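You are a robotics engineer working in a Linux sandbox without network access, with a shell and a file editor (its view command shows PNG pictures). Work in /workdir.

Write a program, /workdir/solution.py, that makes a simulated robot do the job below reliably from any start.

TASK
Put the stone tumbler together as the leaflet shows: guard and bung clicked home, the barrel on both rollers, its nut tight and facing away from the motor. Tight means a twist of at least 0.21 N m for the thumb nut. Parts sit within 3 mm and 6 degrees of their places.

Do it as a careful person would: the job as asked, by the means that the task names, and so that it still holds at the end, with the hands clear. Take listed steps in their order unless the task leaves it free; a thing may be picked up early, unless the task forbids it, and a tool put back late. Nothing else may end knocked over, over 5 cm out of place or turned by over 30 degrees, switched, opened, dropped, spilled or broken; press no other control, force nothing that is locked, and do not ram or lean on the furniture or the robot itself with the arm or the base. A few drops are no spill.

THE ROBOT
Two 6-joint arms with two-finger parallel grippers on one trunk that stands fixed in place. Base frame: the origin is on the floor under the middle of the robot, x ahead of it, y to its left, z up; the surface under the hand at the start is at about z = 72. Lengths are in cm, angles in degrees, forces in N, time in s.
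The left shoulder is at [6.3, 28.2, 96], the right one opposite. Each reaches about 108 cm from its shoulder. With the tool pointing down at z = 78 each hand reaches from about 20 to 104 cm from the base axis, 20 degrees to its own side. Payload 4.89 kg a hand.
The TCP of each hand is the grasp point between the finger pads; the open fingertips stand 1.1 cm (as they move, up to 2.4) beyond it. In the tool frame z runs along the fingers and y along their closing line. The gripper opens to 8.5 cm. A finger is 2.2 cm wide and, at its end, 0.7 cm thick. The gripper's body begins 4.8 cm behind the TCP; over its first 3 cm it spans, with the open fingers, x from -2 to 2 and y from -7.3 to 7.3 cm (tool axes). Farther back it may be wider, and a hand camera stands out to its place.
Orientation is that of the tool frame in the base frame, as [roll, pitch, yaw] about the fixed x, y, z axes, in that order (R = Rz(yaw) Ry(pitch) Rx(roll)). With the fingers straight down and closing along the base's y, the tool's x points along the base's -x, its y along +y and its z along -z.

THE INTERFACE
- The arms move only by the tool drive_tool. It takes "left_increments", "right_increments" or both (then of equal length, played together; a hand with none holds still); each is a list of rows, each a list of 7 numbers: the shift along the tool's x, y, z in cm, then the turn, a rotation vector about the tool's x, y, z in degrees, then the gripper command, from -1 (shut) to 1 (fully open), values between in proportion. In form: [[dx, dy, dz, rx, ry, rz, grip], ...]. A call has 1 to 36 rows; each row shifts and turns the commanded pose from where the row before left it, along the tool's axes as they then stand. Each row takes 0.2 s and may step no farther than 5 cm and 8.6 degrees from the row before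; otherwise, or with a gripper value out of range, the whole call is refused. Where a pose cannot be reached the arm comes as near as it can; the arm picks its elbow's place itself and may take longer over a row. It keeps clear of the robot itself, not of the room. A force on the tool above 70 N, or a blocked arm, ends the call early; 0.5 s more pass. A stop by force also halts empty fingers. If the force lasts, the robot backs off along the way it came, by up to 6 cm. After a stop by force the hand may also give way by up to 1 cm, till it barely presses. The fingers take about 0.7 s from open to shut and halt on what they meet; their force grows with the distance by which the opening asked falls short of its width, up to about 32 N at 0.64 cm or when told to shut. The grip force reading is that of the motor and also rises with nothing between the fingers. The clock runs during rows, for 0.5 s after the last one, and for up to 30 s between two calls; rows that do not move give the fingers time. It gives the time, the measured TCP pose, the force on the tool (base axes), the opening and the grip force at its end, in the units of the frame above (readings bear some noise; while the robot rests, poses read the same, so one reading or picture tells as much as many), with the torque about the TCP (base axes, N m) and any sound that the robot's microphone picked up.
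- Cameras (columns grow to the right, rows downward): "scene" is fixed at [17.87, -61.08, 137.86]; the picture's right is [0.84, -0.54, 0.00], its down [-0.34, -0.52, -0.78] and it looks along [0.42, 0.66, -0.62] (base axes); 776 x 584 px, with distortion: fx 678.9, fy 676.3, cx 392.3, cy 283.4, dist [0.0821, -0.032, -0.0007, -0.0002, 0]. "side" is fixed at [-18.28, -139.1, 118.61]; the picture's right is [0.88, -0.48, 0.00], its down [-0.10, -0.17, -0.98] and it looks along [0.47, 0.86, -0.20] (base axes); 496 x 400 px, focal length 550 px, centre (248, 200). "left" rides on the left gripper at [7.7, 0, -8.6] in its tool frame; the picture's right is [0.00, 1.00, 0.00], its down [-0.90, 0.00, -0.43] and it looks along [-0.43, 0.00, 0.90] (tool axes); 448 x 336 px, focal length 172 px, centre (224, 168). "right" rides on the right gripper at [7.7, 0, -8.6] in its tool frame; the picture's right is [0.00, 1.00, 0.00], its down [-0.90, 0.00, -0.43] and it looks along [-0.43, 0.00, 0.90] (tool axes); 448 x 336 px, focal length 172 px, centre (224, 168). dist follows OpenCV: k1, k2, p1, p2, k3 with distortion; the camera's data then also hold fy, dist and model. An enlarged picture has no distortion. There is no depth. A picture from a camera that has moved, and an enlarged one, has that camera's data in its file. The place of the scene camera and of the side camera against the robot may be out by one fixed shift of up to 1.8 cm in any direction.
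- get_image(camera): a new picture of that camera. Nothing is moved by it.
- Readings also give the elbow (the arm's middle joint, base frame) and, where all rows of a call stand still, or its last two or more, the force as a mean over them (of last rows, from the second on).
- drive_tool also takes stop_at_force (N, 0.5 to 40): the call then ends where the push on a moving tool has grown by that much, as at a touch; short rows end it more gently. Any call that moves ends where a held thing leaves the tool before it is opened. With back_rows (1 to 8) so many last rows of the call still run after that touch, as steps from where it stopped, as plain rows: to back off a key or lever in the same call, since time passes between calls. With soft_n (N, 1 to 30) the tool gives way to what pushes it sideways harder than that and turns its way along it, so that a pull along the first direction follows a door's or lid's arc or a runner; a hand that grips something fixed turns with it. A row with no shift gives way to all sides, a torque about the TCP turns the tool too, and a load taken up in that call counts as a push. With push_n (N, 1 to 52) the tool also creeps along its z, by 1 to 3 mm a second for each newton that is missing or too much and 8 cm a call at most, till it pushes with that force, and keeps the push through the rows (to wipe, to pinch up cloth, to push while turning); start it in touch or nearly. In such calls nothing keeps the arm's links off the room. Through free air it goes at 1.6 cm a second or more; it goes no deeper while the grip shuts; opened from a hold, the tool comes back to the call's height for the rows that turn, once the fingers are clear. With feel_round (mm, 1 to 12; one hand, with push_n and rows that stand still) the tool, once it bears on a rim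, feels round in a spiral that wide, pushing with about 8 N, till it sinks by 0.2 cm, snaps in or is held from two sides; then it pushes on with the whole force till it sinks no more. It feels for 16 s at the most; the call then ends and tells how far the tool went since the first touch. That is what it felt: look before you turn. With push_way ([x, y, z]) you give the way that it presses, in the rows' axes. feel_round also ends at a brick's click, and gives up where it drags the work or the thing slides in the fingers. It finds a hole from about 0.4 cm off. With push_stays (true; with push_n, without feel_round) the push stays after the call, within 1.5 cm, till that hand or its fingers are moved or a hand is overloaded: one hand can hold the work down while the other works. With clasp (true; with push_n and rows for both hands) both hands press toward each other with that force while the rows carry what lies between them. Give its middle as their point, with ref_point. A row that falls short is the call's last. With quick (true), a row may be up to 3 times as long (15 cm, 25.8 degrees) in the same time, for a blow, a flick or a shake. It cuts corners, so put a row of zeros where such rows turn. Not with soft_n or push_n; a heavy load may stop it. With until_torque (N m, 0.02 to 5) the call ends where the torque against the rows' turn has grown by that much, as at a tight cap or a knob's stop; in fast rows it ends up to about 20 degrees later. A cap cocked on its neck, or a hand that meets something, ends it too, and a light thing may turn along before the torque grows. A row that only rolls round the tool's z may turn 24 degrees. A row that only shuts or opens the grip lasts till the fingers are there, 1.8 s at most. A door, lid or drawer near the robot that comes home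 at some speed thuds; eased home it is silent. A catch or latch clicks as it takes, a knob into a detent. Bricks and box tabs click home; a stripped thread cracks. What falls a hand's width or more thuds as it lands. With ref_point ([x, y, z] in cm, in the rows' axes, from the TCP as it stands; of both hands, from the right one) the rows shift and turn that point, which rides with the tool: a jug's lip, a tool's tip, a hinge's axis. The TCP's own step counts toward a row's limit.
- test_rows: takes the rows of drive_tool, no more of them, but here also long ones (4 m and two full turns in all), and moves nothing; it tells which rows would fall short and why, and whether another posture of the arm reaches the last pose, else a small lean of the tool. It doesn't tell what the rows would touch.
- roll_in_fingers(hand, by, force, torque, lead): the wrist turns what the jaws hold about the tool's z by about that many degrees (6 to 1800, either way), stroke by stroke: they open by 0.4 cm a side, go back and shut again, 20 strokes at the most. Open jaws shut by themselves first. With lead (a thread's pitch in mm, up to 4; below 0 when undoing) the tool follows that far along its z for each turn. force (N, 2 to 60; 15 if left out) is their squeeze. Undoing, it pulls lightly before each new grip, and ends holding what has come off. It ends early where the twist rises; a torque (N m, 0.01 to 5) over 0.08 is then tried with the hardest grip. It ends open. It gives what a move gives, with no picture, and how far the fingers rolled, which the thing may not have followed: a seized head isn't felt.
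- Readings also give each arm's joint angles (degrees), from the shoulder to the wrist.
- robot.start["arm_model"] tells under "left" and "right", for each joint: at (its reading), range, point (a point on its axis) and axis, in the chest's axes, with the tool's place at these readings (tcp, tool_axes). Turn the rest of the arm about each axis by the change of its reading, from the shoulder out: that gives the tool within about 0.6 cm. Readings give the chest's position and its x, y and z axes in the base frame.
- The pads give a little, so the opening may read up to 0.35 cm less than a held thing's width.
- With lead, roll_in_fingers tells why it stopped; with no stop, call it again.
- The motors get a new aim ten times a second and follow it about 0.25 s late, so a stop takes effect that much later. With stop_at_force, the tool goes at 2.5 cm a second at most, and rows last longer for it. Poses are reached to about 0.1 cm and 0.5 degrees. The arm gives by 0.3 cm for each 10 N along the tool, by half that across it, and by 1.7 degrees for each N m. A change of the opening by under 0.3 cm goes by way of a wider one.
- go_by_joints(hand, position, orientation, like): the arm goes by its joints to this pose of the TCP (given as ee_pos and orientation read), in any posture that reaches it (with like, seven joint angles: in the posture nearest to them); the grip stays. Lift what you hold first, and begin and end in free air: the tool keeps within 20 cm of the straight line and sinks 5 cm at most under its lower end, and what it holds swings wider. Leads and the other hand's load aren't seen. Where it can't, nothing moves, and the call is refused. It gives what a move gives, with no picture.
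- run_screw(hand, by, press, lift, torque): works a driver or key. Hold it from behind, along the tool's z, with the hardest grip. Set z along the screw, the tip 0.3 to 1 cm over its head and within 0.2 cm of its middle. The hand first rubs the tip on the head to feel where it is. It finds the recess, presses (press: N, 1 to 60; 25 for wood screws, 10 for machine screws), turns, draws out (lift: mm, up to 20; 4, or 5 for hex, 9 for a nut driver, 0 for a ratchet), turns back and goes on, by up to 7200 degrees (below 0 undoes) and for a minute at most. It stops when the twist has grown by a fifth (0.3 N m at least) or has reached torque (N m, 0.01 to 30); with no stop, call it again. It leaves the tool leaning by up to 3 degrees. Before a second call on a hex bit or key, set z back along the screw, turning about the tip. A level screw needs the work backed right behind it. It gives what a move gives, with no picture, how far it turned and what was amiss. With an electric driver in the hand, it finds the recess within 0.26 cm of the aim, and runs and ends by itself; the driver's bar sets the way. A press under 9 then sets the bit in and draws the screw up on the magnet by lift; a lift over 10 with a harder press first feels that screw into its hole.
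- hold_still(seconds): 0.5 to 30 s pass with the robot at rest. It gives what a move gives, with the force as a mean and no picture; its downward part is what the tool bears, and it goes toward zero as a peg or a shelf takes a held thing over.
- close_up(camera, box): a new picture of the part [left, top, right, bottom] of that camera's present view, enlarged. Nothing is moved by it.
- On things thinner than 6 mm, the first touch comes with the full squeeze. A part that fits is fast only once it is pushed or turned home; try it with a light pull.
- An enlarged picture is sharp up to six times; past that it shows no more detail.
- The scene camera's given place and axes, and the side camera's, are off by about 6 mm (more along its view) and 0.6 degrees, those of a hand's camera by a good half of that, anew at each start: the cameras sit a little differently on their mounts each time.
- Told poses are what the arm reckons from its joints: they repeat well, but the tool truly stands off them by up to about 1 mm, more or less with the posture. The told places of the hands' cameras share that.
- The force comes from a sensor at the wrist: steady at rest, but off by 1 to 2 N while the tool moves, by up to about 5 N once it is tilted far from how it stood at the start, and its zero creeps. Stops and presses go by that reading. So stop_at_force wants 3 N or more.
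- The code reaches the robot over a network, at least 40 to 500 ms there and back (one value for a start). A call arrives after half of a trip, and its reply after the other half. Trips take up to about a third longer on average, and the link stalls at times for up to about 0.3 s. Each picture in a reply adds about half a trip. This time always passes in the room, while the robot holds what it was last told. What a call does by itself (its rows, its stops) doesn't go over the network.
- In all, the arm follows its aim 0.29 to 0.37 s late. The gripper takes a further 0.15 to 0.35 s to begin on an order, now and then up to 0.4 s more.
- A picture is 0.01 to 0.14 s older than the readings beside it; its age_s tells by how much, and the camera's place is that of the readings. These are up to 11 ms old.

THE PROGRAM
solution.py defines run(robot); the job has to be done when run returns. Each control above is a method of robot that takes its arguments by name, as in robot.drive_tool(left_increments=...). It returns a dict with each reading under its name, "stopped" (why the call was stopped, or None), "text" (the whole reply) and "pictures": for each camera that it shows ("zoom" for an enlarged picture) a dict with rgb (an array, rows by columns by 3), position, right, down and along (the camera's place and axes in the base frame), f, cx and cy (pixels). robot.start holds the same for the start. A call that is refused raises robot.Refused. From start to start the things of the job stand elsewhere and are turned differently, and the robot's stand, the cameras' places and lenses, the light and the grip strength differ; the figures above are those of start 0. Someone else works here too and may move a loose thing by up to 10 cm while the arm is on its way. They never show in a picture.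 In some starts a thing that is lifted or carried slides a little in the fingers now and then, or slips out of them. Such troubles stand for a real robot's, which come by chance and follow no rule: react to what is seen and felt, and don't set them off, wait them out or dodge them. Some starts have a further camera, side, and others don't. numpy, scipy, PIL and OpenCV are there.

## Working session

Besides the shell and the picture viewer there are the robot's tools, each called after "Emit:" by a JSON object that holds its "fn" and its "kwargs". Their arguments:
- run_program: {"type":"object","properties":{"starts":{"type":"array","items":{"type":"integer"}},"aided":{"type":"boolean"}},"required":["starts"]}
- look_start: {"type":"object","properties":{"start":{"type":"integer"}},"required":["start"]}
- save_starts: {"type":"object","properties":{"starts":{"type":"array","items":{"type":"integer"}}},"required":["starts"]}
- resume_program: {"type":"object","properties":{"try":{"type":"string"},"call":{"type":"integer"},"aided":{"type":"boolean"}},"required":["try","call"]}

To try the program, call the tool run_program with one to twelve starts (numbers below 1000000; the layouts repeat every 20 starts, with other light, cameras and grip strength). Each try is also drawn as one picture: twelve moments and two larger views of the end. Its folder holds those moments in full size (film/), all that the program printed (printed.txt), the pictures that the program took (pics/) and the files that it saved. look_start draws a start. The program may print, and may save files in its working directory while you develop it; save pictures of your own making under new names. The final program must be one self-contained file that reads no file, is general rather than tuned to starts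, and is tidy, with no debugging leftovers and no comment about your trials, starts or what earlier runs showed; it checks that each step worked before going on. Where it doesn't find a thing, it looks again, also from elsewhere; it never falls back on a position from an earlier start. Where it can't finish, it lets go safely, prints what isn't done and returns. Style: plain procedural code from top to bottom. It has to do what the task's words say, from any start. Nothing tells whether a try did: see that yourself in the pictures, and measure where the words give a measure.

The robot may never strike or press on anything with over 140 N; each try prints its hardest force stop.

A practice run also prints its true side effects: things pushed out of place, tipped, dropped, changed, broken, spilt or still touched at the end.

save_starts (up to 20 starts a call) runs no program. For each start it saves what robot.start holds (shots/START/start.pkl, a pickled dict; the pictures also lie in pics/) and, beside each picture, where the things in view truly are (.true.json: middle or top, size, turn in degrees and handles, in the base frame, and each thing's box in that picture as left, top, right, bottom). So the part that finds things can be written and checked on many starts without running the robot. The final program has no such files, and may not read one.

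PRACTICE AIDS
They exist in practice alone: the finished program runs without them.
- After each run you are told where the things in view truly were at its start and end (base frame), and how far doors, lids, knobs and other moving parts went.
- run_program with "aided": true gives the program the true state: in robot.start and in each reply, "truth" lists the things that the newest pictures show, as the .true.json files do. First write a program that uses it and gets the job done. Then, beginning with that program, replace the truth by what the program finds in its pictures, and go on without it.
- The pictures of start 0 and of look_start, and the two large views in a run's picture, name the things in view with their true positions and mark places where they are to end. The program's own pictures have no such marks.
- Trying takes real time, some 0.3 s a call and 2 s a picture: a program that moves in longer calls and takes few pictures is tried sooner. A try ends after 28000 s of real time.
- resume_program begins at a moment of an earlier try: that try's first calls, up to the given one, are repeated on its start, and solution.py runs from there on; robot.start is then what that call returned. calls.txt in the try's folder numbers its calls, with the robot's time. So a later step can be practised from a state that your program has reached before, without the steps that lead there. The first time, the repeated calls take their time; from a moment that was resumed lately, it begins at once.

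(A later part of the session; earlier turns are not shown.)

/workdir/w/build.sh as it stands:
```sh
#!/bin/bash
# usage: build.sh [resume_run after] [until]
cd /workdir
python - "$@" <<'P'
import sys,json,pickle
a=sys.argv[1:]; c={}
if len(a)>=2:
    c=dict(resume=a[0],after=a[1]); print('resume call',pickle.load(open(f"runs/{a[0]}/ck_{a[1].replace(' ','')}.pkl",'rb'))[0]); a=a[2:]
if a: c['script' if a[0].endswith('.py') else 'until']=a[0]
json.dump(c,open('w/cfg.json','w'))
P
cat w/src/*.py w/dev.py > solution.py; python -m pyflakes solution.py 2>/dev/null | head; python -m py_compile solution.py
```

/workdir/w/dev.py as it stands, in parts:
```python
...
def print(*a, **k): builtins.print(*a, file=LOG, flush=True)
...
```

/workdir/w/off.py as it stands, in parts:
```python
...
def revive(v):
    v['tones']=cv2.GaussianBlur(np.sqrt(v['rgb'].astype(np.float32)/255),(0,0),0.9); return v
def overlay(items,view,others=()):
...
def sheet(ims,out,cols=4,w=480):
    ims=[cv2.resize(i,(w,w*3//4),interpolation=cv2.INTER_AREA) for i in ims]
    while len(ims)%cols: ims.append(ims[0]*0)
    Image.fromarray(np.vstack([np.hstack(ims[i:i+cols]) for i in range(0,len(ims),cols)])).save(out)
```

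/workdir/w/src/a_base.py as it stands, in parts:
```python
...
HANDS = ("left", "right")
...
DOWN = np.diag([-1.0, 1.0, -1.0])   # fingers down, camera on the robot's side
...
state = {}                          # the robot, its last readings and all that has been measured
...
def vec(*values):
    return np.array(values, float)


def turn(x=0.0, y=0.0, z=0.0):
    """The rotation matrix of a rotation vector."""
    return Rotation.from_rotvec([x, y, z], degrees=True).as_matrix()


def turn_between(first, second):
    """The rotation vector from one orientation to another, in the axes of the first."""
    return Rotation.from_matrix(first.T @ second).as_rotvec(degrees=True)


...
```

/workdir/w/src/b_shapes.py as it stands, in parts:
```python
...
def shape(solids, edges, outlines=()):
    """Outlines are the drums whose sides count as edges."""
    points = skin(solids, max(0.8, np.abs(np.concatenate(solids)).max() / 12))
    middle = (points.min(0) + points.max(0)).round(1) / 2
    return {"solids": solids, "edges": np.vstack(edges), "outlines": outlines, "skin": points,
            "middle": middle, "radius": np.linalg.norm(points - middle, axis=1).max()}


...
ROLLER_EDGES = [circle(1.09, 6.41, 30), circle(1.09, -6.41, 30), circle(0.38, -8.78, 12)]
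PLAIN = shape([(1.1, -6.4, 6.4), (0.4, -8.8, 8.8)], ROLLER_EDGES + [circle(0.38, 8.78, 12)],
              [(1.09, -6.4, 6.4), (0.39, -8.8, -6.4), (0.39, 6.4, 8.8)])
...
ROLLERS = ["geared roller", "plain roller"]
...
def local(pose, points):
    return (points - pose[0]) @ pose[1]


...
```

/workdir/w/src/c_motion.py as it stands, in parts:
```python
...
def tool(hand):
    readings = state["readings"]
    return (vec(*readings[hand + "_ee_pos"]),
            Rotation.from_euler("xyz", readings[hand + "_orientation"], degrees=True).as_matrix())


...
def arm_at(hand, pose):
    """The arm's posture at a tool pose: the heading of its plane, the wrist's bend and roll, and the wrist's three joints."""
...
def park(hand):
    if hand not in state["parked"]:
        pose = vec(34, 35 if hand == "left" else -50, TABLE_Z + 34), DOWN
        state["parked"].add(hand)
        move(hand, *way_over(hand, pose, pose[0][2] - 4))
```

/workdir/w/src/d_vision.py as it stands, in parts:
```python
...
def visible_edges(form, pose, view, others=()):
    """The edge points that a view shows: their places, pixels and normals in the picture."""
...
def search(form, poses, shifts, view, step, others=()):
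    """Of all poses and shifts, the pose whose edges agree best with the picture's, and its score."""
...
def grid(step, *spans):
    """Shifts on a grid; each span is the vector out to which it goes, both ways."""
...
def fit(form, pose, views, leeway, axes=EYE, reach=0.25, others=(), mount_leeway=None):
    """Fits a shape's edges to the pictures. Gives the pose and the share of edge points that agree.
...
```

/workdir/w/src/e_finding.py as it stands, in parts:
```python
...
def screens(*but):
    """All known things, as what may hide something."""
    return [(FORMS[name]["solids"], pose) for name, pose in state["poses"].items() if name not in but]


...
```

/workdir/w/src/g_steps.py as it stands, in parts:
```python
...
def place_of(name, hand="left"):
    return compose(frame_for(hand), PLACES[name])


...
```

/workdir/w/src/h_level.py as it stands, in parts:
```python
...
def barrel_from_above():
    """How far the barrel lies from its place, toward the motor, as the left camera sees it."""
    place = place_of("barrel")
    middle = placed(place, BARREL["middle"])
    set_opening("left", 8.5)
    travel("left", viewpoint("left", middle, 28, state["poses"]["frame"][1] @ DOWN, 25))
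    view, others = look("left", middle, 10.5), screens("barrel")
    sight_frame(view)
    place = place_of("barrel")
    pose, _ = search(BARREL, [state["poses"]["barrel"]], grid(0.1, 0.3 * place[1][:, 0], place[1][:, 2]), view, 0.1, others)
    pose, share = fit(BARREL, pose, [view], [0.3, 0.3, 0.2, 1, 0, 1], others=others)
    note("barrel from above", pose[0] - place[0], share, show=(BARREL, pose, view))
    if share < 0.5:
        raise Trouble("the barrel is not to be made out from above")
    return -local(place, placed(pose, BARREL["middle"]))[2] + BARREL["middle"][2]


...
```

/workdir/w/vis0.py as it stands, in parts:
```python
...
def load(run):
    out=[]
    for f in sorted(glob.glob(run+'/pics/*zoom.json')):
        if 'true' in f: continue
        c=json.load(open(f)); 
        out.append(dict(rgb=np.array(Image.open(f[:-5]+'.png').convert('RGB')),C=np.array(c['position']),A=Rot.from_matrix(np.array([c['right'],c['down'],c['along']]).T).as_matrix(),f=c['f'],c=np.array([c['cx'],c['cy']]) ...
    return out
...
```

```bash
cd /workdir/runs; sed -n '/== geared/,$p' 026_start50/log.txt | cut -c1-220 | head -40; cat ../w/off.py
```

```text
== geared roller done at call 276, clock 541.0 real 425
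[280] match plain roller [53.16 19.96 74.65] 176.29 0.44 0.75
[282] match plain roller [53.08 19.98 74.65] 176.25 0.46 0.71
[292] gripped plain roller 2.20 2.20 36.50 15.00
[295] set down plain roller [ 0.08  0.03 -0.04] 0.10 90
While fitting the plain roller: the left arm cannot reach [25.5 44.8 99.4].
[308] frame located [ 0.05  0.05 -0.  ] [ 0.    0.   -0.07] 0.77
While fitting the plain roller: the left arm cannot reach [25.9 44.4 99.4].
[336] frame located [ 0.01 -0.01 -0.  ] [0.   0.   0.01] 0.75
While fitting the plain roller: the left arm cannot reach [25.9 44.8 99.4].
[362] frame located [-0.02  0.   -0.  ] [ 0.    0.   -0.03] 0.77
While fitting the plain roller: the left arm cannot reach [25.9 44.8 99.4].
[388] frame located [ 0.01  0.   -0.  ] [0.   0.   0.05] 0.75
While fitting the plain roller: the left arm cannot reach [25.9 44.8 99.4].
Stopped: the plain roller could not be fitted. Not fitted: plain roller, guard, barrel, bung, lid, nut.
import glob, pickle, sys
for _f in sorted(glob.glob('/workdir/w/src/*.py')): exec(compile(open(_f).read(),_f,'exec'))
from PIL import Image
np.set_printoptions(precision=3,suppress=True,linewidth=200)
def note(*a,**k): print(*a)
def revive(v):
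    v['tones']=cv2.GaussianBlur(np.sqrt(v['rgb'].astype(np.float32)/255),(0,0),0.9); return v
def overlay(items,view,others=()):
    im=cv2.resize(view['rgb'],None,fx=1.5,fy=1.5,interpolation=cv2.INTER_CUBIC)
    for form,pose in items:
        pts,px,n=visible_edges(form,pose,view,others)
        if not len(px): continue
        off,cl=edge_offsets(view,px,n,4)
        for q,o,c in zip(px,off,cl):
            cv2.circle(im,tuple(np.round(((q+.5)*1.5-.5)*8).astype(int)),10,(0,255,0) if c>.3 and abs(o)<1.2 else (255,0,255),-1,cv2.LINE_AA,3)
    return im
def sheet(ims,out,cols=4,w=480):
    ims=[cv2.resize(i,(w,w*3//4),interpolation=cv2.INTER_AREA) for i in ims]
    while len(ims)%cols: ims.append(ims[0]*0)
    Image.fromarray(np.vstack([np.hstack(ims[i:i+cols]) for i in range(0,len(ims),cols)])).save(out)
```

```bash
cd /workdir; python - <<'P'
import pickle,numpy as np
s=pickle.load(open('shots/0/start.pkl','rb'))
for h in ('left','right'):
    m=s['arm_model'][h]
    print(h,{k:np.round(v,1).tolist() if not isinstance(v,str) else v for k,v in m.items()})
P
sed -n 296,306p runs/026_start50/calls.txt | cut -c1-400; grep -B3 -A12 "left the tool" runs/026_start{49,56,48,59,52,53,55,57,58}/log.txt | cut -c1-200 | head -50
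```

```text
296 581.9 s drive_tool
297 583.0 s drive_tool
298 586.0 s drive_tool
299 591.0 s drive_tool
300 591.1 s close_up
301 593.0 s drive_tool
302 593.2 s close_up
303 595.3 s drive_tool
304 596.2 s drive_tool
305 597.6 s drive_tool
306 598.7 s drive_tool
runs/026_start56/log.txt-[403] match bung [44.16  0.61 72.11] 0.00 0.37 0.96
runs/026_start56/log.txt-[405] match bung [44.17  0.6  72.1 ] 0.00 0.49 0.99
runs/026_start56/log.txt-[415] gripped bung 1.81 1.80 20.80 0.00
runs/026_start56/log.txt:[418]   drive_tool: stopped in row 17 (right hand): the held thing left the tool; the commanded pose is now th []
runs/026_start56/log.txt-[418]      TRUTH bung in hand off [-17.7  -10.98  17.39] at [52.5, -8.6, 73.7] yaw -60.0 tilt 0 (believed 82)
runs/026_start56/log.txt-While fitting the bung: the bung slipped out of the fingers.
runs/026_start56/log.txt-[419]      TRUTH bung  off [-11.75  12.35 -21.11] at [52.5, -8.6, 73.7] yaw -60.0 tilt 0 (believed 82)
runs/026_start56/log.txt-[425] frame located [0.   0.03 0.  ] [-0.   -0.   -0.26] 0.80
runs/026_start56/log.txt-[432] anyhow bung [52.59 -8.67 73.85] 0.00 [0.86 0.86 0.39 0.53]
runs/026_start56/log.txt-[432]   second
runs/026_start56/log.txt-[433]      TRUTH bung  off [-0.09  0.07 -0.15] at [52.5, -8.6, 73.7] yaw -60.0 tilt 0 (believed 0)
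runs/026_start56/log.txt-[436] match bung [52.58 -8.68 72.1 ] 0.00 0.43 0.94
runs/026_start56/log.txt-[438] match bung [52.54 -8.67 72.1 ] 0.00 0.48 0.96
runs/026_start56/log.txt-[448] gripped bung 1.81 1.80 20.70 0.00
runs/026_start56/log.txt-[450]      TRUTH bung in hand off [ 0.01 -0.06  0.11] at [64.5, -22.7, 93.1] yaw -75.0 tilt 0 (believed 0)
runs/026_start56/log.txt-[462] touch [ 0.   -0.01 -0.48] [-0.4  0.4  1.1] 8.57
--
runs/026_start59/log.txt-[350] match barrel [ 62.72 -25.28  72.13] 0.00 0.61 0.95
runs/026_start59/log.txt-[352] match barrel [ 62.71 -25.29  72.11] 0.00 0.59 0.90
runs/026_start59/log.txt-[362] gripped barrel 1.05 0.90 33.60 0.00
runs/026_start59/log.txt:[364]   drive_tool: stopped in row 15 (right hand): the held thing left the tool; the commanded pose is now th []
runs/026_start59/log.txt-[364]      TRUTH barrel in hand off [-0.25 -0.71 14.33] at [56.1, -14.3, 77.0] yaw -164.0 tilt 0 (believed 0)
runs/026_start59/log.txt-While fitting the barrel: the barrel slipped out of the fingers.
runs/026_start59/log.txt-[365]      TRUTH barrel  off [  0.28  -0.61 -14.34] at [56.1, -14.3, 77.0] yaw -164.0 tilt 0 (believed 0)
runs/026_start59/log.txt-[369] frame located [ 0.01 -0.    0.  ] [-0.    0.    0.05] 0.79
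runs/026_start59/log.txt-[376] anyhow barrel [ 56.16 -14.17  77.12] 0.00 [0.89 0.94 0.16 0.18]
runs/026_start59/log.txt-[376]   second
runs/026_start59/log.txt-[377]      TRUTH barrel  off [-0.06 -0.13 -0.12] at [56.1, -14.3, 77.0] yaw -164.0 tilt 0 (believed 0)
runs/026_start59/log.txt-[380] match barrel [ 56.12 -14.15  72.11] 0.00 0.58 0.96
runs/026_start59/log.txt-[382] match barrel [ 56.15 -14.14  72.09] 0.00 0.58 0.94
runs/026_start59/log.txt-[392] gripped barrel 1.05 0.90 33.80 0.00
runs/026_start59/log.txt-[402] options [0.84 0.83 0.83 0.84 0.83 0.83]
runs/026_start59/log.txt-[402] held barrel [ 0.05 -0.07  0.17] [ 0.13  0.01 -0.  ] 0.84Traceback (most recent call last):
  File "<stdin>", line 5, in <module>
    return _wrapfunc(a, 'round', decimals=decimals, out=out)
    return _wrapit(obj, method, *args, **kwds)
    result = getattr(arr, method)(*args, **kwds)
numpy._core._exceptions._UFuncOutputCastingError: Cannot cast ufunc 'multiply' output from dtype('float64') to dtype('bool') with casting rule 'same_kind'
```

```bash
cd /workdir; python - <<'P'
import pickle,numpy as np
s=pickle.load(open('shots/0/start.pkl','rb'))
for h in ('left','right'):
    m=s['arm_model'][h]
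    print(h,m)
P
cat > /tmp/r1.py <<'P'
for hand in HANDS:
    park(hand)
print('base', state['base'], state['shoulder_z'])
import itertools
for hand in HANDS:
    side = 1 if hand == 'left' else -1
    for (x, y, z, yaw) in [(25.5,44.8,99.4,0),(25.5,44.8,99.4,30),(25.5,44.8,99.4,-30),(28,44.8,99.4,0),(31,44.8,99.4,0),(25,28,99,0),(28,28,99,0),(31,28,99,0),(34,28,99,0),(25,28,76,0),(30,28,76,0),(35,28,76,0),(25,10,76,0),(25,10,99,0),(28,10,88,0),(25,28,88,0),(30,28,88,0),(35,28,88,0),(25,28,110,0),(30,28,110,0)]:
        pose = vec(x, side*y, z), turn(z=yaw) @ DOWN
        t = tool(hand)
        row = [*map(float, t[1].T @ (pose[0] - t[0])), *map(float, turn_between(t[1], pose[1])), 1.0]
        r = state['robot'].robot.test_rows(**{hand + '_increments': [row]})
        arm = arm_at(hand, pose)
        w = arm['joints'][2] - vec(*state['base'][hand], state['shoulder_z'])
        print(hand, x, y, z, yaw, 'stretch %.1f radial %.1f up %.1f' % (np.linalg.norm(w), w[:2] @ turn(z=arm['bearing'])[:2, 0], w[2]), r['text'][:200].replace('\n', ' | '))
P
w/build.sh 026_start50 survey /tmp/r1.py
```

```text
left {'at': [-1.21, 0.72, 0.0, 104.3, 105.02, 90.03, -1.17], 'range': [[-170.0, 170.0], [-95.0, 112.0], [0.0, 0.0], [2.0, 164.0], [-66.0, 273.0], [-170.0, 170.0], [-175.0, 175.0]], 'point': [[6.0, 42.0, 0.0], [6.29, 28.2, 0.0], [6.29, 28.2, 0.0], [6.55, 41.31, 42.5], [44.4, 42.11, 32.34], [44.67, 29.41, 32.34], [54.67, 29.63, 22.34]], 'axis': [[0.0, 0.0, -1.0], [-0.0211, 0.9998, 0.0], [0.0, 0.0, 0.0], [-0.0211, 0.9998, 0.0], [0.0211, -0.9998, 0.0], [0.9998, 0.0211, 0.0002], [-0.0001, -0.0004, 1.0]], 'slides': [False, False, False, False, False, False, False], 'tcp': [54.67, 29.64, 8.14], 'tool_axes': [[-1.0, -0.0007, -0.0001], [-0.0007, 1.0, 0.0004], [0.0001, 0.0004, -1.0]]}
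right {'at': [16.7, 7.72, 0.0, 90.27, 98.04, 89.95, 16.68], 'range': [[-170.0, 170.0], [-95.0, 112.0], [0.0, 0.0], [2.0, 164.0], [-66.0, 273.0], [-170.0, 170.0], [-175.0, 175.0]], 'point': [[6.0, -42.0, 0.0], [2.04, -28.78, 0.0], [2.04, -28.78, 0.0], [11.26, -39.69, 42.12], [48.45, -28.54, 36.67], [44.8, -16.37, 36.67], [54.38, -13.49, 26.68]], 'axis': [[0.0, 0.0, 1.0], [-0.2873, 0.9578, 0.0], [0.0, 0.0, 0.0], [-0.2873, 0.9578, 0.0], [0.2873, -0.9578, 0.0], [-0.9578, -0.2873, -0.001], [0.0007, 0.0011, -1.0]], 'slides': [False, False, False, False, False, False, False], 'tcp': [54.39, -13.47, 12.47], 'tool_axes': [[-1.0, -0.0004, -0.0007], [-0.0004, 1.0, 0.0011], [0.0007, 0.0011, -1.0]]}
resume call 80
```

Emit:
{"fn": "resume_program", "kwargs": {"try": "026_start50", "call": 80}}

```text
start 50: the program ran to its end; ended at 202 s after 41 calls; force stops 0; side effects: none; picture: runs/027_start50/film.png
truly, at the start (base frame, cm): bearing block middle [66.6, -2.2, 73.4], turned -173.0 degrees; bearing block middle [30.2, -15.4, 73.4], turned -74.0 degrees; bearing block middle [68.3, 6.5, 73.4], turned 132.0 degrees; bearing block middle [49.8, -31.0, 73.4], turned 7.0 degrees; geared roller middle [52.4, 26.4, 74.5], turned -93.0 degrees; plain roller middle [53.1, 19.9, 74.5], turned -93.0 degrees; tumbler barrel middle [70.0, -44.0, 77.0], turned 90.0 degrees; barrel lid middle [39.0, -36.2, 73.2], turned 79.0 degrees; gear guard middle [40.8, 6.6, 75.3], turned -141.0 degrees; rubber bung middle [39.1, -6.3, 73.7], turned 165.0 degrees; thumb nut middle [56.8, -30.5, 72.8], turned 143.0 degrees; tumbler frame middle [56.5, 1.3, 76.7], turned -90.0 degrees; roller cradle middle [53.3, 23.2, 73.2], turned -93.0 degrees; leaflet middle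 [82.3, -9.0, 85.3], turned -88.0 degrees; marble sample middle [54.0, -65.0, 72.8], turned -87.0 degrees; marble sample middle [46.5, -65.0, 72.8], turned -95.0 degrees
truly, at the end (base frame, cm): bearing block middle [66.6, -2.2, 73.4], turned -173.0 degrees; bearing block middle [30.2, -15.4, 73.4], turned -74.0 degrees; bearing block middle [68.3, 6.5, 73.4], turned 132.0 degrees; bearing block middle [49.8, -31.0, 73.4], turned 7.0 degrees; geared roller middle [52.4, 26.4, 74.5], turned -93.0 degrees; plain roller middle [53.1, 19.9, 74.5], turned -93.0 degrees; tumbler barrel middle [70.0, -44.0, 77.0], turned 90.0 degrees; barrel lid middle [39.0, -36.2, 73.2], turned 79.0 degrees; gear guard middle [40.8, 6.6, 75.3], turned -141.0 degrees; rubber bung middle [39.1, -6.3, 73.7], turned 165.0 degrees; thumb nut middle [56.8, -30.5, 72.8], turned 143.0 degrees; marble sample middle [39.0, -65.0, 72.8], turned -86.0 degrees; marble sample middle [46.5, -65.0, 72.8], turned -95.0 degrees; roller cradle middle [53.3, 23.2, 73.2], turned -93.0 degrees; sample mailer left inner wall middle [29.5, -73.3, 72.1], turned to 0.0 degrees (shut 90.0, open 0.0); marble sample middle [54.0, -65.0, 72.8], turned -87.0 degrees
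truly, parts that move: sample mailer left inner wall turns from 90 (shut) to 0 (open) degrees: 0 at the start, 0 to 0 on the way, 0 at the end; sample mailer left wall top turns from 90 (shut) to 0 (open) degrees: 0 at the start, 0 to 0 on the way, 0 at the end
NOT DONE 81 calls 100 s
```

```bash
cd /workdir; cut -c1-260 runs/027_start50/log.txt
```

```text
base {'left': array([ 6.  , 41.99]), 'right': array([  6.  , -42.01])} 96.0
left 25.5 44.8 99.4 0 stretch 28.0 radial 4.4 up 27.6 every row is in reach
left 25.5 44.8 99.4 30 stretch 28.0 radial 4.4 up 27.6 every row is in reach
left 25.5 44.8 99.4 -30 stretch 28.0 radial 4.4 up 27.6 every row is in reach
left 28 44.8 99.4 0 stretch 28.6 radial 7.7 up 27.6 every row is in reach
left 31 44.8 99.4 0 stretch 29.8 radial 11.3 up 27.6 every row is in reach
left 25 28 99 0 stretch 28.8 radial 9.4 up 27.2 every row is in reach
left 28 28 99 0 stretch 29.9 radial 12.4 up 27.2 every row is in reach
left 31 28 99 0 stretch 31.2 radial 15.3 up 27.2 every row is in reach
left 34 28 99 0 stretch 32.8 radial 18.3 up 27.2 every row is in reach
left 25 28 76 0 stretch 10.3 radial 9.4 up 4.2 left hand would fall short: row 1 (row 1: the arm would meet the robot's body; short by 7.6 cm and 0.0 degrees; no clear posture reaches the last pose from here; it does with the tool turned by [-15.0
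left 30 28 76 0 stretch 14.9 radial 14.3 up 4.2 every row is in reach
left 35 28 76 0 stretch 19.7 radial 19.3 up 4.2 every row is in reach
left 25 10 76 0 stretch 25.1 radial 24.7 up 4.2 every row is in reach
left 25 10 99 0 stretch 36.7 radial 24.7 up 27.2 every row is in reach
left 28 10 88 0 stretch 31.0 radial 26.4 up 16.2 every row is in reach
left 25 28 88 0 stretch 18.7 radial 9.4 up 16.2 every row is in reach
left 30 28 88 0 stretch 21.6 radial 14.3 up 16.2 every row is in reach
left 35 28 88 0 stretch 25.2 radial 19.3 up 16.2 every row is in reach
left 25 28 110 0 stretch 39.3 radial 9.4 up 38.2 every row is in reach
left 30 28 110 0 stretch 40.8 radial 14.3 up 38.2 every row is in reach
right 25.5 44.8 99.4 0 stretch 28.0 radial 4.4 up 27.6 every row is in reach
right 25.5 44.8 99.4 30 stretch 28.0 radial 4.4 up 27.6 every row is in reach
right 25.5 44.8 99.4 -30 stretch 28.0 radial 4.4 up 27.6 every row is in reach
right 28 44.8 99.4 0 stretch 28.6 radial 7.7 up 27.6 every row is in reach
right 31 44.8 99.4 0 stretch 29.8 radial 11.3 up 27.6 every row is in reach
right 25 28 99 0 stretch 28.8 radial 9.4 up 27.2 every row is in reach
right 28 28 99 0 stretch 29.9 radial 12.4 up 27.2 every row is in reach
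right 31 28 99 0 stretch 31.2 radial 15.3 up 27.2 every row is in reach
right 34 28 99 0 stretch 32.8 radial 18.3 up 27.2 every row is in reach
right 25 28 76 0 stretch 10.3 radial 9.4 up 4.2 right hand would fall short: row 1 (row 1: the arm would meet the robot's body; short by 10.9 cm and 0.0 degrees; no clear posture reaches the last pose from here; it does with the tool turned by [-15
right 30 28 76 0 stretch 14.9 radial 14.3 up 4.2 every row is in reach
right 35 28 76 0 stretch 19.7 radial 19.3 up 4.2 every row is in reach
right 25 10 76 0 stretch 25.1 radial 24.7 up 4.2 every row is in reach
right 25 10 99 0 stretch 36.8 radial 24.7 up 27.2 every row is in reach
right 28 10 88 0 stretch 31.0 radial 26.5 up 16.2 every row is in reach
right 25 28 88 0 stretch 18.7 radial 9.4 up 16.2 every row is in reach
right 30 28 88 0 stretch 21.6 radial 14.3 up 16.2 every row is in reach
right 35 28 88 0 stretch 25.2 radial 19.3 up 16.2 every row is in reach
right 25 28 110 0 stretch 39.3 radial 9.4 up 38.2 every row is in reach
right 30 28 110 0 stretch 40.8 radial 14.3 up 38.2 every row is in reach
```

```bash
cd /workdir/runs; for s in 48 49 52 53 54 55 56 57 58 59; do echo "-- $s"; grep "sight \|holding\|touch\|from above" 026_start$s/log.txt | sed 's/^\[[0-9]*\] //; s/barrel from above/above/; s/  */ /g' | awk -F']' '{printf "%s]%s | ", $1, ($1 ~ /hold|touch/ ? $2 "]" : "")}' | cut -c1-700; echo; done
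```

```text
-- 48
 drive_tool: stopped in row 5 (left hand): it sank and bears again, or is held from two sides; the comm ['the left tool went since the first touch: [-0.08, 0.04, 0.03]'] |  drive_tool: stopped in row 5 (left hand): it sank and bears again, or is held from two sides; the comm ['the left tool went since the first touch: [-0.2, -0.06, 0.01]'] |  drive_tool: stopped in row 6 (left hand): it sank and bears again, or is held from two sides; the comm ['the left tool went since the first touch: [0.03, 0.23, 0.02]', 'heard: snap'] | above [ 0.15 -0.07 0.82] | sight barrel [-0.17 -0.12 0.03] | above [-0.01 -0.05 -0.13] | touch [ 0.05 0.06 -0.29] [ 0.2 -0.4 0.7] | holding [ 0.05 0.05 -0.28] [-0.1 -0.4 

-- 49
above [ 0.11 -0.04 0.79] | sight barrel [-0.09 -0.1 0.07] | above [ 0.11 -0.05 -0.1 ] | touch [ 0.06 0.03 -0.37] [0. 0.2 0.5] | holding [ 0.07 0.04 -0.37] [0.6 0.3 0.4] | sight barrel [-0.1 -0.01 0.07] | sight bung [ 0.01 0.02 -0.09] | touch [ 0.1 0.04 -0.16] [1.4 0.2 0. ] | holding [ 0.03 0.02 -0.09] [ 2.3 0.3 -0.1] |  drive_tool: None ['the right tool went since the first touch: [0.22, 0.45, 0.54]'] | sight lid [-0.03 -0.08 -0.3 ] | touch [ 0.13 0. -0.28] [0.7 0.5 0.9] | holding [ 0.11 0.02 -0.23] [3.4 0.4 0.5] | above [-0.05 0.25 -0.14] | above [-0.01 0.1 -0.14] | above [-0.02 0.02 -0.13] | sight nut [ 0.04 -0.15 -0.67] | 

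-- 52
above [-0.06 0.09 0.86] | sight barrel [ 0.01 -0.14 0.09] | above [ 0.04 0.04 -0.11] | touch [-0.07 -0.03 -0.33] [-0.2 0.4 1.2] | holding [-0.08 0.01 -0.29] [-1.4 -1.8 3. ] | sight barrel [-0.01 -0. 0.11] | sight bung [ 0. -0.01 -0.12] | touch [-0.05 -0.03 -0.32] [ 0.1 -0.7 0.9] | holding [-0.05 -0.02 -0.27] [-0.3 -0.3 3.2] | sight lid [-0. -0.02 -0. ] | touch [-0.02 -0.04 -0.34] [-0.1 -1.1 0.7] | holding [ 0.01 -0.02 -0.3 ] [-2. -1.2 0.7] | above [ 0.03 -0.01 -0.13] | sight nut [-0.01 -0.06 -0.11] | 

-- 53
 drive_tool: stopped in row 5 (left hand): it sank and bears again, or is held from two sides; the comm ['the left tool went since the first touch: [0.03, 0.02, -0.66]'] | above [ 0.01 -0.1 0.72] | sight barrel [-0.03 -0.03 -0.04] | above [-0.01 -0.02 -0.11] | touch [ 0.04 -0. -0.27] [0.3 0.4 1.9] | holding [ 0.07 -0. -0.25] [0.1 0.4 1.2] | sight barrel [ 0.01 -0. 0.09] | sight bung [-0. -0.02 -0.09] | touch [ 0.05 0.02 -0.32] [ 1.5 -0.6 0.6] | holding [ 0.04 0.03 -0.25] [4. 0. 0.8] |  drive_tool: stopped in row 5 (right hand): it sank and bears again, or is held from two sides; the com ['the right tool went since the first touch: [-0.21, 1.16, 0.06]'] | sight lid [ 0.03 -0.06 -0.28] | touch

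-- 54
 drive_tool: stopped in row 5 (left hand): it sank and bears again, or is held from two sides; the comm ['the left tool went since the first touch: [0.22, 0.05, -0.79]'] |  drive_tool: stopped in row 5 (left hand): it sank and bears again, or is held from two sides; the comm ['the left tool went since the first touch: [0.19, -0.05, -0.79]'] | above [ 0.04 -0.07 0.87] | sight barrel [-0.08 -0.15 -0.06] | above [ 0.03 -0.07 -0.11] | touch [ 0.08 -0.01 -0.21] [ 1.7 0.9 -0.2] | holding [ 0.05 0.01 -0.1 ] [2.5 0.4 1. ] | sight barrel [-0.07 0.08 -0.04] | sight bung [ 0.08 -0.05 -0.08] | touch [ 0.07 -0.05 -0.07] [0.9 0.1 0.7] | holding [ 0.13 -0.02 0.01] [3.6 0.3 2.3] | sight lid [ 0.03 -0.09 -0.

-- 55
 drive_tool: stopped in row 5 (left hand): it sank and bears again, or is held from two sides; the comm ['the left tool went since the first touch: [-0.14, -0.02, 0.02]'] |  drive_tool: stopped in row 5 (left hand): it sank and bears again, or is held from two sides; the comm ['the left tool went since the first touch: [-0.01, 0.03, -0.69]'] | above [ 0.22 -0.25 0.79] | sight barrel [-0.13 -0.07 -0.24] | above [-0.05 -0.15 -0.08] | touch [ 0.07 -0.02 -0.24] [1. 0.5 0.7] | holding [ 0.06 -0.06 -0.2 ] [2.5 0.7 0.3] | sight barrel [-0.06 0.02 0.15] | sight bung [ 0.06 -0.01 -0.08] | touch [ 0.06 0.01 -0.02] [0.3 0.1 0.5] | holding [0.14 0.02 0.03] [3.2 0.7 2. ] |  drive_tool: stopped in row 5 (

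-- 56
 drive_tool: stopped in row 5 (right hand): it sank and bears again, or is held from two sides; the com ['the right tool went since the first touch: [-0.19, -0.01, 0.02]'] | above [-0.12 0.02 0.75] | sight barrel [ 0.07 -0.12 0.11] | above [-0.02 -0.04 -0.11] | touch [ 0. -0.01 -0.48] [-0.4 0.4 1.1] | holding [ 0. -0. -0.47] [ 0.5 -0.1 0.5] | sight barrel [ 0.12 -0.13 0.28] | sight bung [-0.01 0.01 -0.14] | touch [-0.03 -0.04 -0.06] [-0.4 0.1 0.2] | holding [-0.08 -0.01 -0.02] [-3.4 -0.8 1.1] | sight lid [ 0.04 -0.04 -0.08] | touch [-0.06 -0.05 -0.27] [-0.5 0. 0.3] | holding [-0.06 -0.05 -0.23] [-3.9 -0.1 1. ] | above [ 0.01 -0.03 -0.1 ] | sight nut [ 0.05 -0.06 -0.25] | 

-- 57
above [-0.01 -0.17 0.73] | sight barrel [ 0.02 -0.06 -0.09] | above [ 0. -0.02 -0.08] | touch [ 0.06 -0. -0.41] [0.8 0.4 0.3] | holding [ 0.05 0.02 -0.39] [ 1.3 0.4 -0.1] | sight barrel [ 0.01 -0.03 0.12] | sight bung [-0.01 -0.02 -0.19] | touch [ 0.07 -0.01 -0.34] [ 1.4 -0.3 0.2] | holding [ 0.04 0.03 -0.29] [ 3.2 -0.4 -0.1] | sight lid [ 0. -0.02 -0.08] | touch [ 0.06 0.05 -0.38] [ 1. -0.7 0.4] | holding [ 0.06 0.06 -0.37] [ 0.5 -0.2 0.6] | above [ 0.02 0.06 -0.1 ] | sight nut [ 0.02 -0.13 -0.34] | 

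-- 58
above [ 0.04 -0.16 0.73] | sight barrel [-0.01 -0.11 -0.2 ] | above [ 0. 0.01 -0.14] | touch [ 0.11 -0.02 -0.32] [ 1.1 -0.3 0.7] | holding [ 0.1 -0.08 -0.25] [2.6 1.1 1.7] | sight barrel [-0.04 0.02 0.09] | sight bung [ 0.02 -0.03 -0.02] | touch [ 0.08 0.03 -0.26] [ 0.7 0.2 -0.3] | holding [ 0.05 0.06 -0.21] [2.4 0.5 0. ] |  drive_tool: None ['the right tool went since the first touch: [0.2, 0.53, 0.59]'] | sight lid [ 0.01 -0.03 -0.4 ] | touch [ 0.1 -0.01 -0.25] [0.3 0.5 0.6] | holding [ 0.12 -0.02 -0.2 ] [3.3 0.1 1.1] | above [-0.07 0.31 -0.14] | above [-0.04 0.19 -0.12] | above [-0.05 0.13 -0.12] | above [-0.03 0.14 -0.13] | sight nut [ 0.01 0. -0.87] | 

-- 59
 drive_tool: stopped in row 5 (left hand): it sank and bears again, or is held from two sides; the comm ['the left tool went since the first touch: [-0.16, 0.0, 0.04]'] |  drive_tool: stopped in row 5 (left hand): it sank and bears again, or is held from two sides; the comm ['the left tool went since the first touch: [-0.12, -0.14, 0.02]'] | above [-0.14 -0.05 0.78] | sight barrel [ 0.07 -0.09 -0. ] | above [ 0.01 0.03 -0.1 ] | touch [-0.06 0.03 -0.38] [ 0. -0.4 1.8] | holding [-0.1 0.02 -0.36] [-0.3 -0.8 0.1] | sight barrel [-0.02 -0.05 0.07] | sight bung [ 0. -0.03 -0.08] | touch [-0.04 0.01 -0.38] [ 0.3 -0.6 0.4] | holding [-0.04 0.01 -0.37] [ 0.4 -0.8 0.2] | sight lid [-0. -0.04 -0.07] |
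```

```bash
cd /workdir/runs; for s in 48 49 52 53 54 55 56 57 58 59; do echo "-- $s"; sed -n '/== bung/,/== lid/p' 026_start$s/log.txt | grep "held \|passed\|centred\|lowered\|felt\|sight\|TRUTH" | sed 's/^\[[0-9]*\] //; s/  */ /g' | tr '\n' '|' | cut -c1-500; echo; done
```

```text
-- 48
 TRUTH lid off [ 7.58 -2.45 -0.04] at [75.9, -40.8, 73.3] yaw -142.0 tilt 0 (believed 0)| TRUTH lid off [-0.2 0.04 -0.03] at [75.9, -40.8, 73.2] yaw -142.0 tilt 0 (believed 1)| TRUTH lid in hand off [ 0.12 -0.11 0.02] at [75.9, -40.9, 76.2] yaw -142.0 tilt 0 (believed 1)|held lid [ 0.13 -0. -0.06] [ 0.05 0.04 -0. ] 0.90|passed [ 0.34 0. -1.68]|centred [-0.01 -0.01 -1.72]|lowered [-0.04 -0.03 0.2 ]|sight lid [ 0.03 -0.03 -0.05] 0.93|

-- 49
held lid [-0.07 -0.13 -0.03] [-0.01 0.01 0. ] 0.88|passed [ 0.29 0.02 -1.61]|centred [ 0.04 0.03 -1.61]|lowered [ 0. 0.04 -1.01]|felt [0.56 0.33 0.62]|sight lid [-0.03 -0.08 -0.3 ] 0.91|

-- 52
held lid [0.05 0.04 0. ] [ 0.01 -0.02 -0. ] 0.83|passed [ 0.29 -0. -1.64]|centred [ 0.06 0.03 -1.63]|lowered [-0.01 -0.06 0.06]|sight lid [-0. -0.02 -0. ] 0.92|

-- 53
held lid [-0.03 -0.07 0.12] [-0.05 -0.01 0. ] 0.83|passed [ 0.39 -0.11 -1.72]|centred [-0.03 -0.02 -1.67]|lowered [-0.08 -0.01 -0.97]| drive_tool: stopped in row 5 (right hand): it sank and bears again, or is held from two sides; the com ['the right tool went since the first touch: [-0.21, 1.16, 0.06]']|felt [ 0.01 -0.02 0.31]|sight lid [ 0.03 -0.06 -0.28] 0.96|

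-- 54
held lid [-0.01 -0.02 0.08] [-0.04 0.04 -0. ] 0.90|passed [ 0.37 -0.02 -1.58]|centred [-0.03 0.02 -1.61]|lowered [-0.11 0.03 0.17]|sight lid [ 0.03 -0.09 -0.16] 0.96|

-- 55
held lid [-0.08 -0.08 0.13] [-0.03 -0.04 0. ] 0.80|passed [ 0.25 -0.02 -1.75]|centred [ 0.07 -0.04 -1.71]|lowered [ 0.04 0.01 -0.96]| drive_tool: stopped in row 5 (right hand): it sank and bears again, or is held from two sides; the com ['the right tool went since the first touch: [-0.24, 1.17, -0.03]']|felt [-0.02 0.03 0.33]|sight lid [ 0.03 -0.1 -0.24] 0.93|

-- 56
held lid [0.07 0.04 0.07] [ 0.01 0.04 -0. ] 0.87|passed [ 0.26 0.09 -1.73]|centred [ 0. 0.04 -1.75]|lowered [ 0. -0.03 0.17]|sight lid [ 0.04 -0.04 -0.08] 0.95|

-- 57
held lid [-0.14 -0.08 0.15] [-0. 0.06 0. ] 0.88|passed [ 0.26 -0.05 -1.52]|centred [ 0.07 0.04 -1.56]|lowered [0.04 0.06 0.17]|sight lid [ 0. -0.02 -0.08] 0.94|

-- 58
held lid [-0.11 -0.11 0.07] [-0.01 -0.06 0. ] 0.91|passed [ 0.28 -0.01 -1.69]|centred [ 0.03 0. -1.72]|lowered [-0.04 -0.03 -0.95]|felt [0.54 0.33 0.66]|sight lid [ 0.01 -0.03 -0.4 ] 0.94|

-- 59
held lid [-0.02 0.08 0.21] [-0.01 -0.01 -0. ] 0.87|passed [ 0.24 -0. -1.62]|centred [ 0.01 -0.03 -1.6 ]|lowered [0.01 0.01 0.1 ]|sight lid [-0. -0.04 -0.07] 0.95|
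```

```bash
cd /workdir/runs; sed -n '/== lid/,$p' 026_start55/log.txt | grep -v AXIAL | tail -32 | cut -c1-170;  sed -n '/== lid/,$p' 026_start56/log.txt | grep -v AXIAL | tail -62 | cut -c1-110 | awk '/twist/ {printf "%s@%s ", $3,$4; next} {print}'
```

```text
[534] options [0.86 0.83 0.82 0.84 0.83 0.83]
[534] held nut [-0.11 -0.05  0.13] [0.01 0.02 0.  ] 0.86
[543] entered [ 0.01 -0.04 -0.55] [-0.1  -0.08  2.95]
[544] turned [-0.35  0.06 -0.43] [ 2.7 -3.4  5. ] [ 2. 55.  0. 80. 44. 11. 58.]
[548] stroke [1.22 0.02 0.17] [-0.08 -0.08  0.16] 0.10 59.80 [45. 11. 59.] [ 1.2  0.3 -0.2] 8.32
[553] stroke [2.33 0.87 1.28] [0.03 0.01 0.04] 0.11 60.20 [46. 11. 60.] [ 0.9  0.1 -0.2] 8.27
[558] stroke [ 0.01 -0.34 -0.27] [ 0.   -0.01  0.04] 0.11 60.00 [46. 12. 60.] [ 1.  -0.5  0.2] 8.27
[563] stroke [2.12 1.34 1.87] [0.03 0.02 0.04] 0.10 60.00 [46. 12. 60.] [ 0.9 -0.6  0.3] 8.27
[568] stroke [0.58 0.22 1.3 ] [0.01 0.   0.04] 0.10 59.80 [46. 11. 60.] [0.8 0.1 0.5] 8.27
[573] stroke [-0.24 -0.83  0.87] [-0.   -0.01  0.04] 0.10 60.30 [46. 11. 60.] [ 0.9 -0.8  1. ] 8.27
[578] stroke [-0.52  0.27 -0.03] [-0.01  0.    0.04] 0.11 59.70 [46. 11. 60.] [ 0.6 -0.2  1.3] 8.25
[583] stroke [2.16 0.66 1.95] [0.03 0.01 0.04] 0.10 60.10 [47. 11. 61.] [0.4 0.  1.6] 8.25
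[588] stroke [-0.37 -0.44  0.33] [-0.01 -0.01  0.04] 0.11 60.00 [47. 11. 61.] [ 0.9 -0.4  2.2] 8.25
[593] stroke [ 0.3   0.06 -0.07] [0.   0.   0.04] 0.11 59.90 [46. 11. 60.] [0.4 0.1 2.2] 8.25
[598] stroke [0.06 0.04 0.29] [0.   0.   0.04] 0.12 60.20 [45. 11. 60.] [ 1.2 -0.1  2. ] 8.25
[603] stroke [1.31 0.41 1.74] [0.02 0.01 0.04] 0.10 59.90 [46. 11. 60.] [ 0.7 -0.6  2.5] 8.25
[608] stroke [-0.71  0.17 -0.49] [-0.01  0.    0.04] 0.09 60.00 [46. 11. 60.] [ 0.4 -0.4  2.5] 8.25
[613] stroke [-0.42 -0.47 -0.37] [-0.01 -0.01  0.04] 0.11 59.90 [47. 11. 60.] [ 0.8 -0.9  2.2] 8.25
[618] stroke [ 2.11  1.2  -1.91] [0.03 0.02 0.04] 0.11 60.20 [45. 11. 60.] [0.4 0.1 1.8] 8.25
[623] stroke [-1.33 -0.89 -0.24] [-0.02 -0.01  0.04] 0.10 59.70 [46. 11. 59.] [ 1.  -0.7  1.8] 8.25
[628] stroke [0.06 0.03 0.29] [0.   0.   0.04] 0.11 60.10 [46. 11. 60.] [0.6 0.  1.9] 8.25
[631]   drive_tool: stopped in row 11 (right hand): the torque grew by the amount asked; the commanded pose is []
[634]   twist 0.23 61.00 2.88 [ 1.1 -0.2  0.1]
[636] stroke [ 0.09  0.05 -0.44] [0.   0.   0.04] 0.12 61.10 [46. 11. 61.] [ 0.3  0.  -0.3] 8.21
[641]   twist 0.25 -57.20 2.88 [1.1 0.7 0.6]
[642]   twist 0.21 -54.30 2.93 [1.7 1.4 0.3]
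[643]   twist 0.30 -51.20 2.93 [1.  0.3 2.1]
[653] frame [0.   0.06 0.  ] 0.84
[653] barrel from above [-0.   -0.   -0.09] 0.94
[658] sight nut [ 0.04 -0.11 -0.39] 0.89
== nut done at call 660, clock 1347.4 real 1529
The tumbler is put together.
[589] stroke [-1.59  0.13 -0.19] [0.04 0.12 0.12] 0.01 60.20 [48. 13. 61.] [-1.5 -1.2  0.2] 8.47
[594] stroke [-5.21 -2.95 -0.65] [-0.08 -0.04  0.04] 0.02 60.40 [48. 13. 62.] [-1.2 -1.6  0. ] 8.44
[599] stroke [-2.04 -0.83  1.4 ] [-0.03 -0.01  0.04] 0.01 60.10 [47. 13. 61.] [-1.2 -1.8 -0.1] 8.44
[604] stroke [-0.6  -0.35  0.06] [-0.01 -0.01  0.04] 0.01 59.80 [47. 13. 60.] [-1.6 -1.2 -0.5] 8.44
[609] stroke [-0.44 -0.02  0.14] [-0.01 -0.    0.04] 0.02 60.00 [47. 13. 60.] [-1.2 -0.8 -0.3] 8.44
[614] stroke [0.06 0.15 0.29] [0.   0.   0.04] 0.01 60.20 [46. 13. 60.] [-1.3 -1.2 -0.4] 8.44
[619] stroke [-1.27 -1.56  1.28] [-0.02 -0.02  0.04] 0.03 59.70 [48. 13. 61.] [-0.9 -1.1 -0.1] 8.44
[624] stroke [ 1.13  0.18 -0.4 ] [0.02 0.   0.04] -0.00 60.20 [46. 13. 60.] [-1.2 -0.8 -0.2] 8.44
[629] stroke [ 0.2  -0.11  0.19] [ 0.   -0.    0.04] 0.02 59.80 [48. 13. 61.] [-1.3 -1.2 -0.2] 8.44
[634] stroke [0.22 0.24 0.07] [0.   0.   0.04] 0.01 60.20 [46. 13. 60.] [-1.2 -1.2 -0.1] 8.44
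[639] stroke [0.87 0.73 0.1 ] [0.01 0.01 0.04] 0.02 60.10 [47. 13. 60.] [-1.3 -0.9 -0.2] 8.44
[644] stroke [-1.96 -1.6   1.23] [-0.03 -0.02  0.04] 0.02 59.90 [48. 13. 61.] [-0.9 -1.7 -0.2] 8.44
[649] stroke [ 0.91  0.64 -0.  ] [0.01 0.01 0.04] 0.01 59.90 [46. 13. 60.] [-1.4 -1.1  0.1] 8.44
[654] stroke [ 1.12 -0.05 -0.59] [ 0.02 -0.    0.04] 0.01 60.30 [48. 13. 62.] [-0.6 -1.1  0.1] 8.44
[659] stroke [1.34 0.89 0.05] [0.02 0.01 0.04] 0.01 59.90 [46. 13. 60.] [-0.8 -1.4  0.2] 8.44
[664] stroke [-0.35 -0.2  -0.06] [-0.01 -0.    0.04] 0.03 60.00 [47. 13. 60.] [-0.7 -1.3 -0.3] 8.44
[669] stroke [0.48 0.27 0.55] [0.01 0.   0.04] 0.00 60.00 [48. 13. 62.] [-0.6 -1.6  0.5] 8.44
[672]   drive_tool: stopped in row 10 (right hand): the torque grew by the amount asked; the commanded pose is
0.15@40.80 0.20@43.90 0.19@46.70 0.22@49.50 0.25@52.40 0.21@55.50 0.16@58.60 0.20@61.70 [684] stroke [-0.28 -0.26  0.33] [-0.   -0.    0.04] 0.01 62.10 [48. 12. 63.] [ 0.3 -0.8 -0.1] 8.44
0.12@-57.40 0.12@-54.30 0.16@-51.30 0.07@-48.10 0.07@-45.10 -0.00@-42.00 0.04@-39.40 0.21@-36.50 0.26@-33.60 0.25@-30.50 0.21@-27.50 0.21@-24.50 0.16@-21.40 0.13@-18.40 0.10@-15.20 0.04@-12.30 -0.00@-8.90 0.21@-6.40 0.28@-3.50 0.20@-0.69 0.18@2.60 0.20@5.70 0.19@8.80 0.14@11.70 0.11@14.80 0.08@17.70 0.00@20.80 0.11@23.80 0.29@26.40 0.28@29.40 [728] frame [0.04 0.   0.  ] 0.73
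[728] barrel from above [ 0.01 -0.03 -0.1 ] 0.97
[733] sight nut [ 0.05 -0.06 -0.25] 0.93
== nut done at call 735, clock 1659.1 real 1981
The tumbler is put together.
```

```bash
cd /workdir/runs; for s in 48 49 52 53 54 55 57 58 59; do echo -n "$s: strokes $(grep -c '] stroke' 026_start$s/log.txt) : "; sed -n '/== lid/,$p' 026_start$s/log.txt | grep "torque grew\|twist" | tail -12 | awk '/  twist/ {printf "%s@%s ", $3,$4; next} {printf "[row %s] ", $6}'; echo; done; grep -h "to its end\|truly" 026_start48/*.txt | head -3 | cut -c1-200; sed -n 575,590p 026_start57/calls.txt
```

```text
48: strokes 18 : [row 10] 0.11@39.50 0.13@42.60 0.07@45.50 0.14@48.40 0.12@51.30 0.22@54.40 0.19@57.30 0.24@60.20 0.38@-57.80 
49: strokes 17 : [row 10] 0.28@50.60 0.32@53.50 
52: strokes 17 : [row 8] 0.09@30.80 0.13@33.80 0.11@36.70 0.17@39.80 0.21@42.70 0.26@45.60 0.25@48.40 0.41@51.40 
53: strokes 17 : [row 10] 0.25@43.40 0.25@46.10 0.35@49.10 
54: strokes 17 : 0.03@29.90 0.03@33.00 0.05@36.00 0.08@39.00 0.10@41.70 0.08@44.70 0.09@47.70 0.17@50.80 0.18@53.60 0.18@56.50 0.22@59.40 0.35@62.50 
55: strokes 18 : [row 11] 0.23@61.00 0.25@-57.20 0.21@-54.30 0.30@-51.20 
57: strokes 17 : [row 10] 0.11@50.60 0.15@53.80 0.17@56.80 0.25@59.60 0.39@62.60 
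58: strokes 17 : [row 9] 0.13@29.40 0.10@32.50 0.15@35.40 0.22@38.40 0.24@41.30 0.30@44.00 
59: strokes 18 : [row 9] 0.08@37.00 0.11@39.60 0.13@42.60 0.15@45.70 0.12@49.00 0.19@51.70 0.21@54.60 0.26@57.70 0.29@60.60 0.34@-57.40 
575 1147.8 s drive_tool
576 1149.0 s drive_tool
577 1150.0 s drive_tool
578 1152.8 s drive_tool
579 1156.4 s drive_tool
580 1157.8 s drive_tool
581 1159.0 s drive_tool
582 1160.0 s drive_tool
583 1162.7 s drive_tool
584 1166.5 s drive_tool
585 1167.9 s drive_tool
586 1169.2 s drive_tool
587 1170.2 s drive_tool
588 1172.8 s drive_tool
589 1176.6 s drive_tool
590 1178.2 s drive_tool
```

```bash
cd /workdir/w; cat > /tmp/t_roll.py <<'P'
exec(open('/workdir/w/off.py').read())
import re
ims=[]
for s in (48,49,52,53,54,55,56,57,58,59):
    d=f'/workdir/runs/026_start{s}'
    ax=[(int(m[1]),eval(m[2])) for m in re.finditer(r'\[(\d+)\] +AXIAL (.*)',open(d+'/log.txt').read())]
    sv=pickle.load(open(d+'/ck_survey.pkl','rb'))[1]
    for f in sorted(glob.glob(d+'/ov/*.pkl')):
        p=pickle.load(open(f,'rb'))
        if p['items'][0]!='barrel from above' or p['state']['held']: continue
        n=int(f.split('/')[-1].split('_')[0])
        state.update(sv); state.update(p['state']); view=revive(p['view'])
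        state['poses']['barrel']=p['pose']
        tr=[a for c,a in ax if c<=n][-1]
        out=[];items=[]
        for name in ROLLERS:
            place=place_of(name); others=screens(name)
            form=shape(PLAIN['solids'],ROLLER_EDGES[:2])
            pose,sc=search(form,[place],grid(0.05,0.45*place[1][:,2]),view,0.05,others)
            pose,share=fit(form,pose,[view],[0.05,0.05,0.1,0,0,0],place[1],reach=0.12,others=others)
            out+=[round(local(place,pose[0])[2],2),tr.get(name),round(share,2),len(visible_edges(form,pose,view,others)[0])]
            items.append((form,pose))
        print(s,n,out)
    ims.append(overlay(items,view,screens(*ROLLERS)))
sheet(ims[:4]+ims[-2:],'/workdir/w/m1.png',3,640)
P
python /tmp/t_roll.py
```

```text
48 399 [np.float64(-0.01), -0.14, 0.82, 17, np.float64(0.03), -0.11, 0.75, 16]
48 681 [np.float64(0.0), 0.07, 0.0, 0, np.float64(0.0), -0.03, 0.0, 0]
48 690 [np.float64(0.0), -0.03, 0.0, 0, np.float64(0.0), -0.03, 0.0, 0]
48 699 [np.float64(0.0), -0.03, 0.0, 0, np.float64(0.0), -0.03, 0.0, 0]
48 708 [np.float64(0.0), -0.03, 0.0, 0, np.float64(0.0), -0.13, 0.0, 0]
49 460 [np.float64(0.03), -0.0, 0.78, 18, np.float64(-0.26), 0.01, 0.67, 12]
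49 716 [np.float64(0.0), 0.16, 0.0, 0, np.float64(0.0), 0.01, 0.0, 0]
49 725 [np.float64(0.0), 0.04, 0.0, 1, np.float64(0.0), 0.01, 0.0, 0]
49 734 [np.float64(0.0), 0.04, 0.0, 6, np.float64(0.0), -0.09, 0.0, 4]
52 393 [np.float64(0.03), -0.04, 0.85, 20, np.float64(0.08), 0.01, 0.58, 19]
52 649 [np.float64(0.0), -0.02, 0.0, 11, np.float64(0.0), -0.11, 0.0, 10]
53 381 [np.float64(0.04), 0.07, 0.89, 18, np.float64(0.27), 0.04, 0.65, 17]
53 641 [np.float64(0.0), 0.09, 0.0, 0, np.float64(0.0), 0.01, 0.0, 0]
53 650 [np.float64(0.0), 0.09, 0.0, 0, np.float64(0.0), 0.01, 0.0, 0]
53 659 [np.float64(0.0), 0.09, 0.0, 0, np.float64(0.0), 0.01, 0.0, 0]
53 668 [np.float64(0.0), -0.02, 0.0, 6, np.float64(0.0), 0.01, 0.0, 4]
54 389 [np.float64(0.15), 0.02, 0.5, 20, np.float64(0.16), 0.08, 0.63, 19]
54 811 [np.float64(0.0), 0.33, 0.0, 0, np.float64(0.0), 0.18, 0.0, 0]
54 820 [np.float64(0.0), 0.13, 0.0, 0, np.float64(0.0), -0.03, 0.0, 0]
54 829 [np.float64(0.0), 0.13, 0.0, 0, np.float64(0.0), -0.03, 0.0, 0]
54 838 [np.float64(0.0), 0.13, 0.0, 0, np.float64(0.0), -0.03, 0.0, 0]
55 393 [np.float64(-0.11), -0.05, 0.67, 18, np.float64(-0.3), 0.06, 0.75, 16]
55 653 [np.float64(0.0), 0.07, 0.0, 7, np.float64(0.0), 0.13, 0.0, 7]
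56 396 [np.float64(-0.18), 0.02, 0.0, 11, np.float64(-0.16), -0.05, 0.59, 17]
56 728 [np.float64(0.0), 0.02, 0.0, 9, np.float64(0.0), -0.06, 0.0, 9]
57 390 [np.float64(-0.21), 0.08, 0.79, 14, np.float64(0.0), -0.11, 0.0, 10]
57 651 [np.float64(0.0), 0.18, 0.0, 5, np.float64(0.0), -0.11, 0.0, 0]
58 385 [np.float64(-0.02), 0.04, 0.78, 18, np.float64(0.16), 0.15, 0.5, 18]
58 644 [np.float64(0.0), 0.29, 0.0, 0, np.float64(0.0), 0.13, 0.0, 0]
58 653 [np.float64(0.0), 0.16, 0.0, 0, np.float64(0.0), 0.03, 0.0, 0]
58 662 [np.float64(0.0), 0.16, 0.0, 0, np.float64(0.0), 0.03, 0.0, 0]
58 671 [np.float64(0.0), 0.16, 0.0, 0, np.float64(0.0), 0.03, 0.0, 0]
59 423 [np.float64(0.29), 0.07, 0.44, 18, np.float64(0.0), 0.01, 0.0, 11]
59 694 [np.float64(0.0), 0.27, 0.0, 6, np.float64(0.0), -0.11, 0.0, 2]
```

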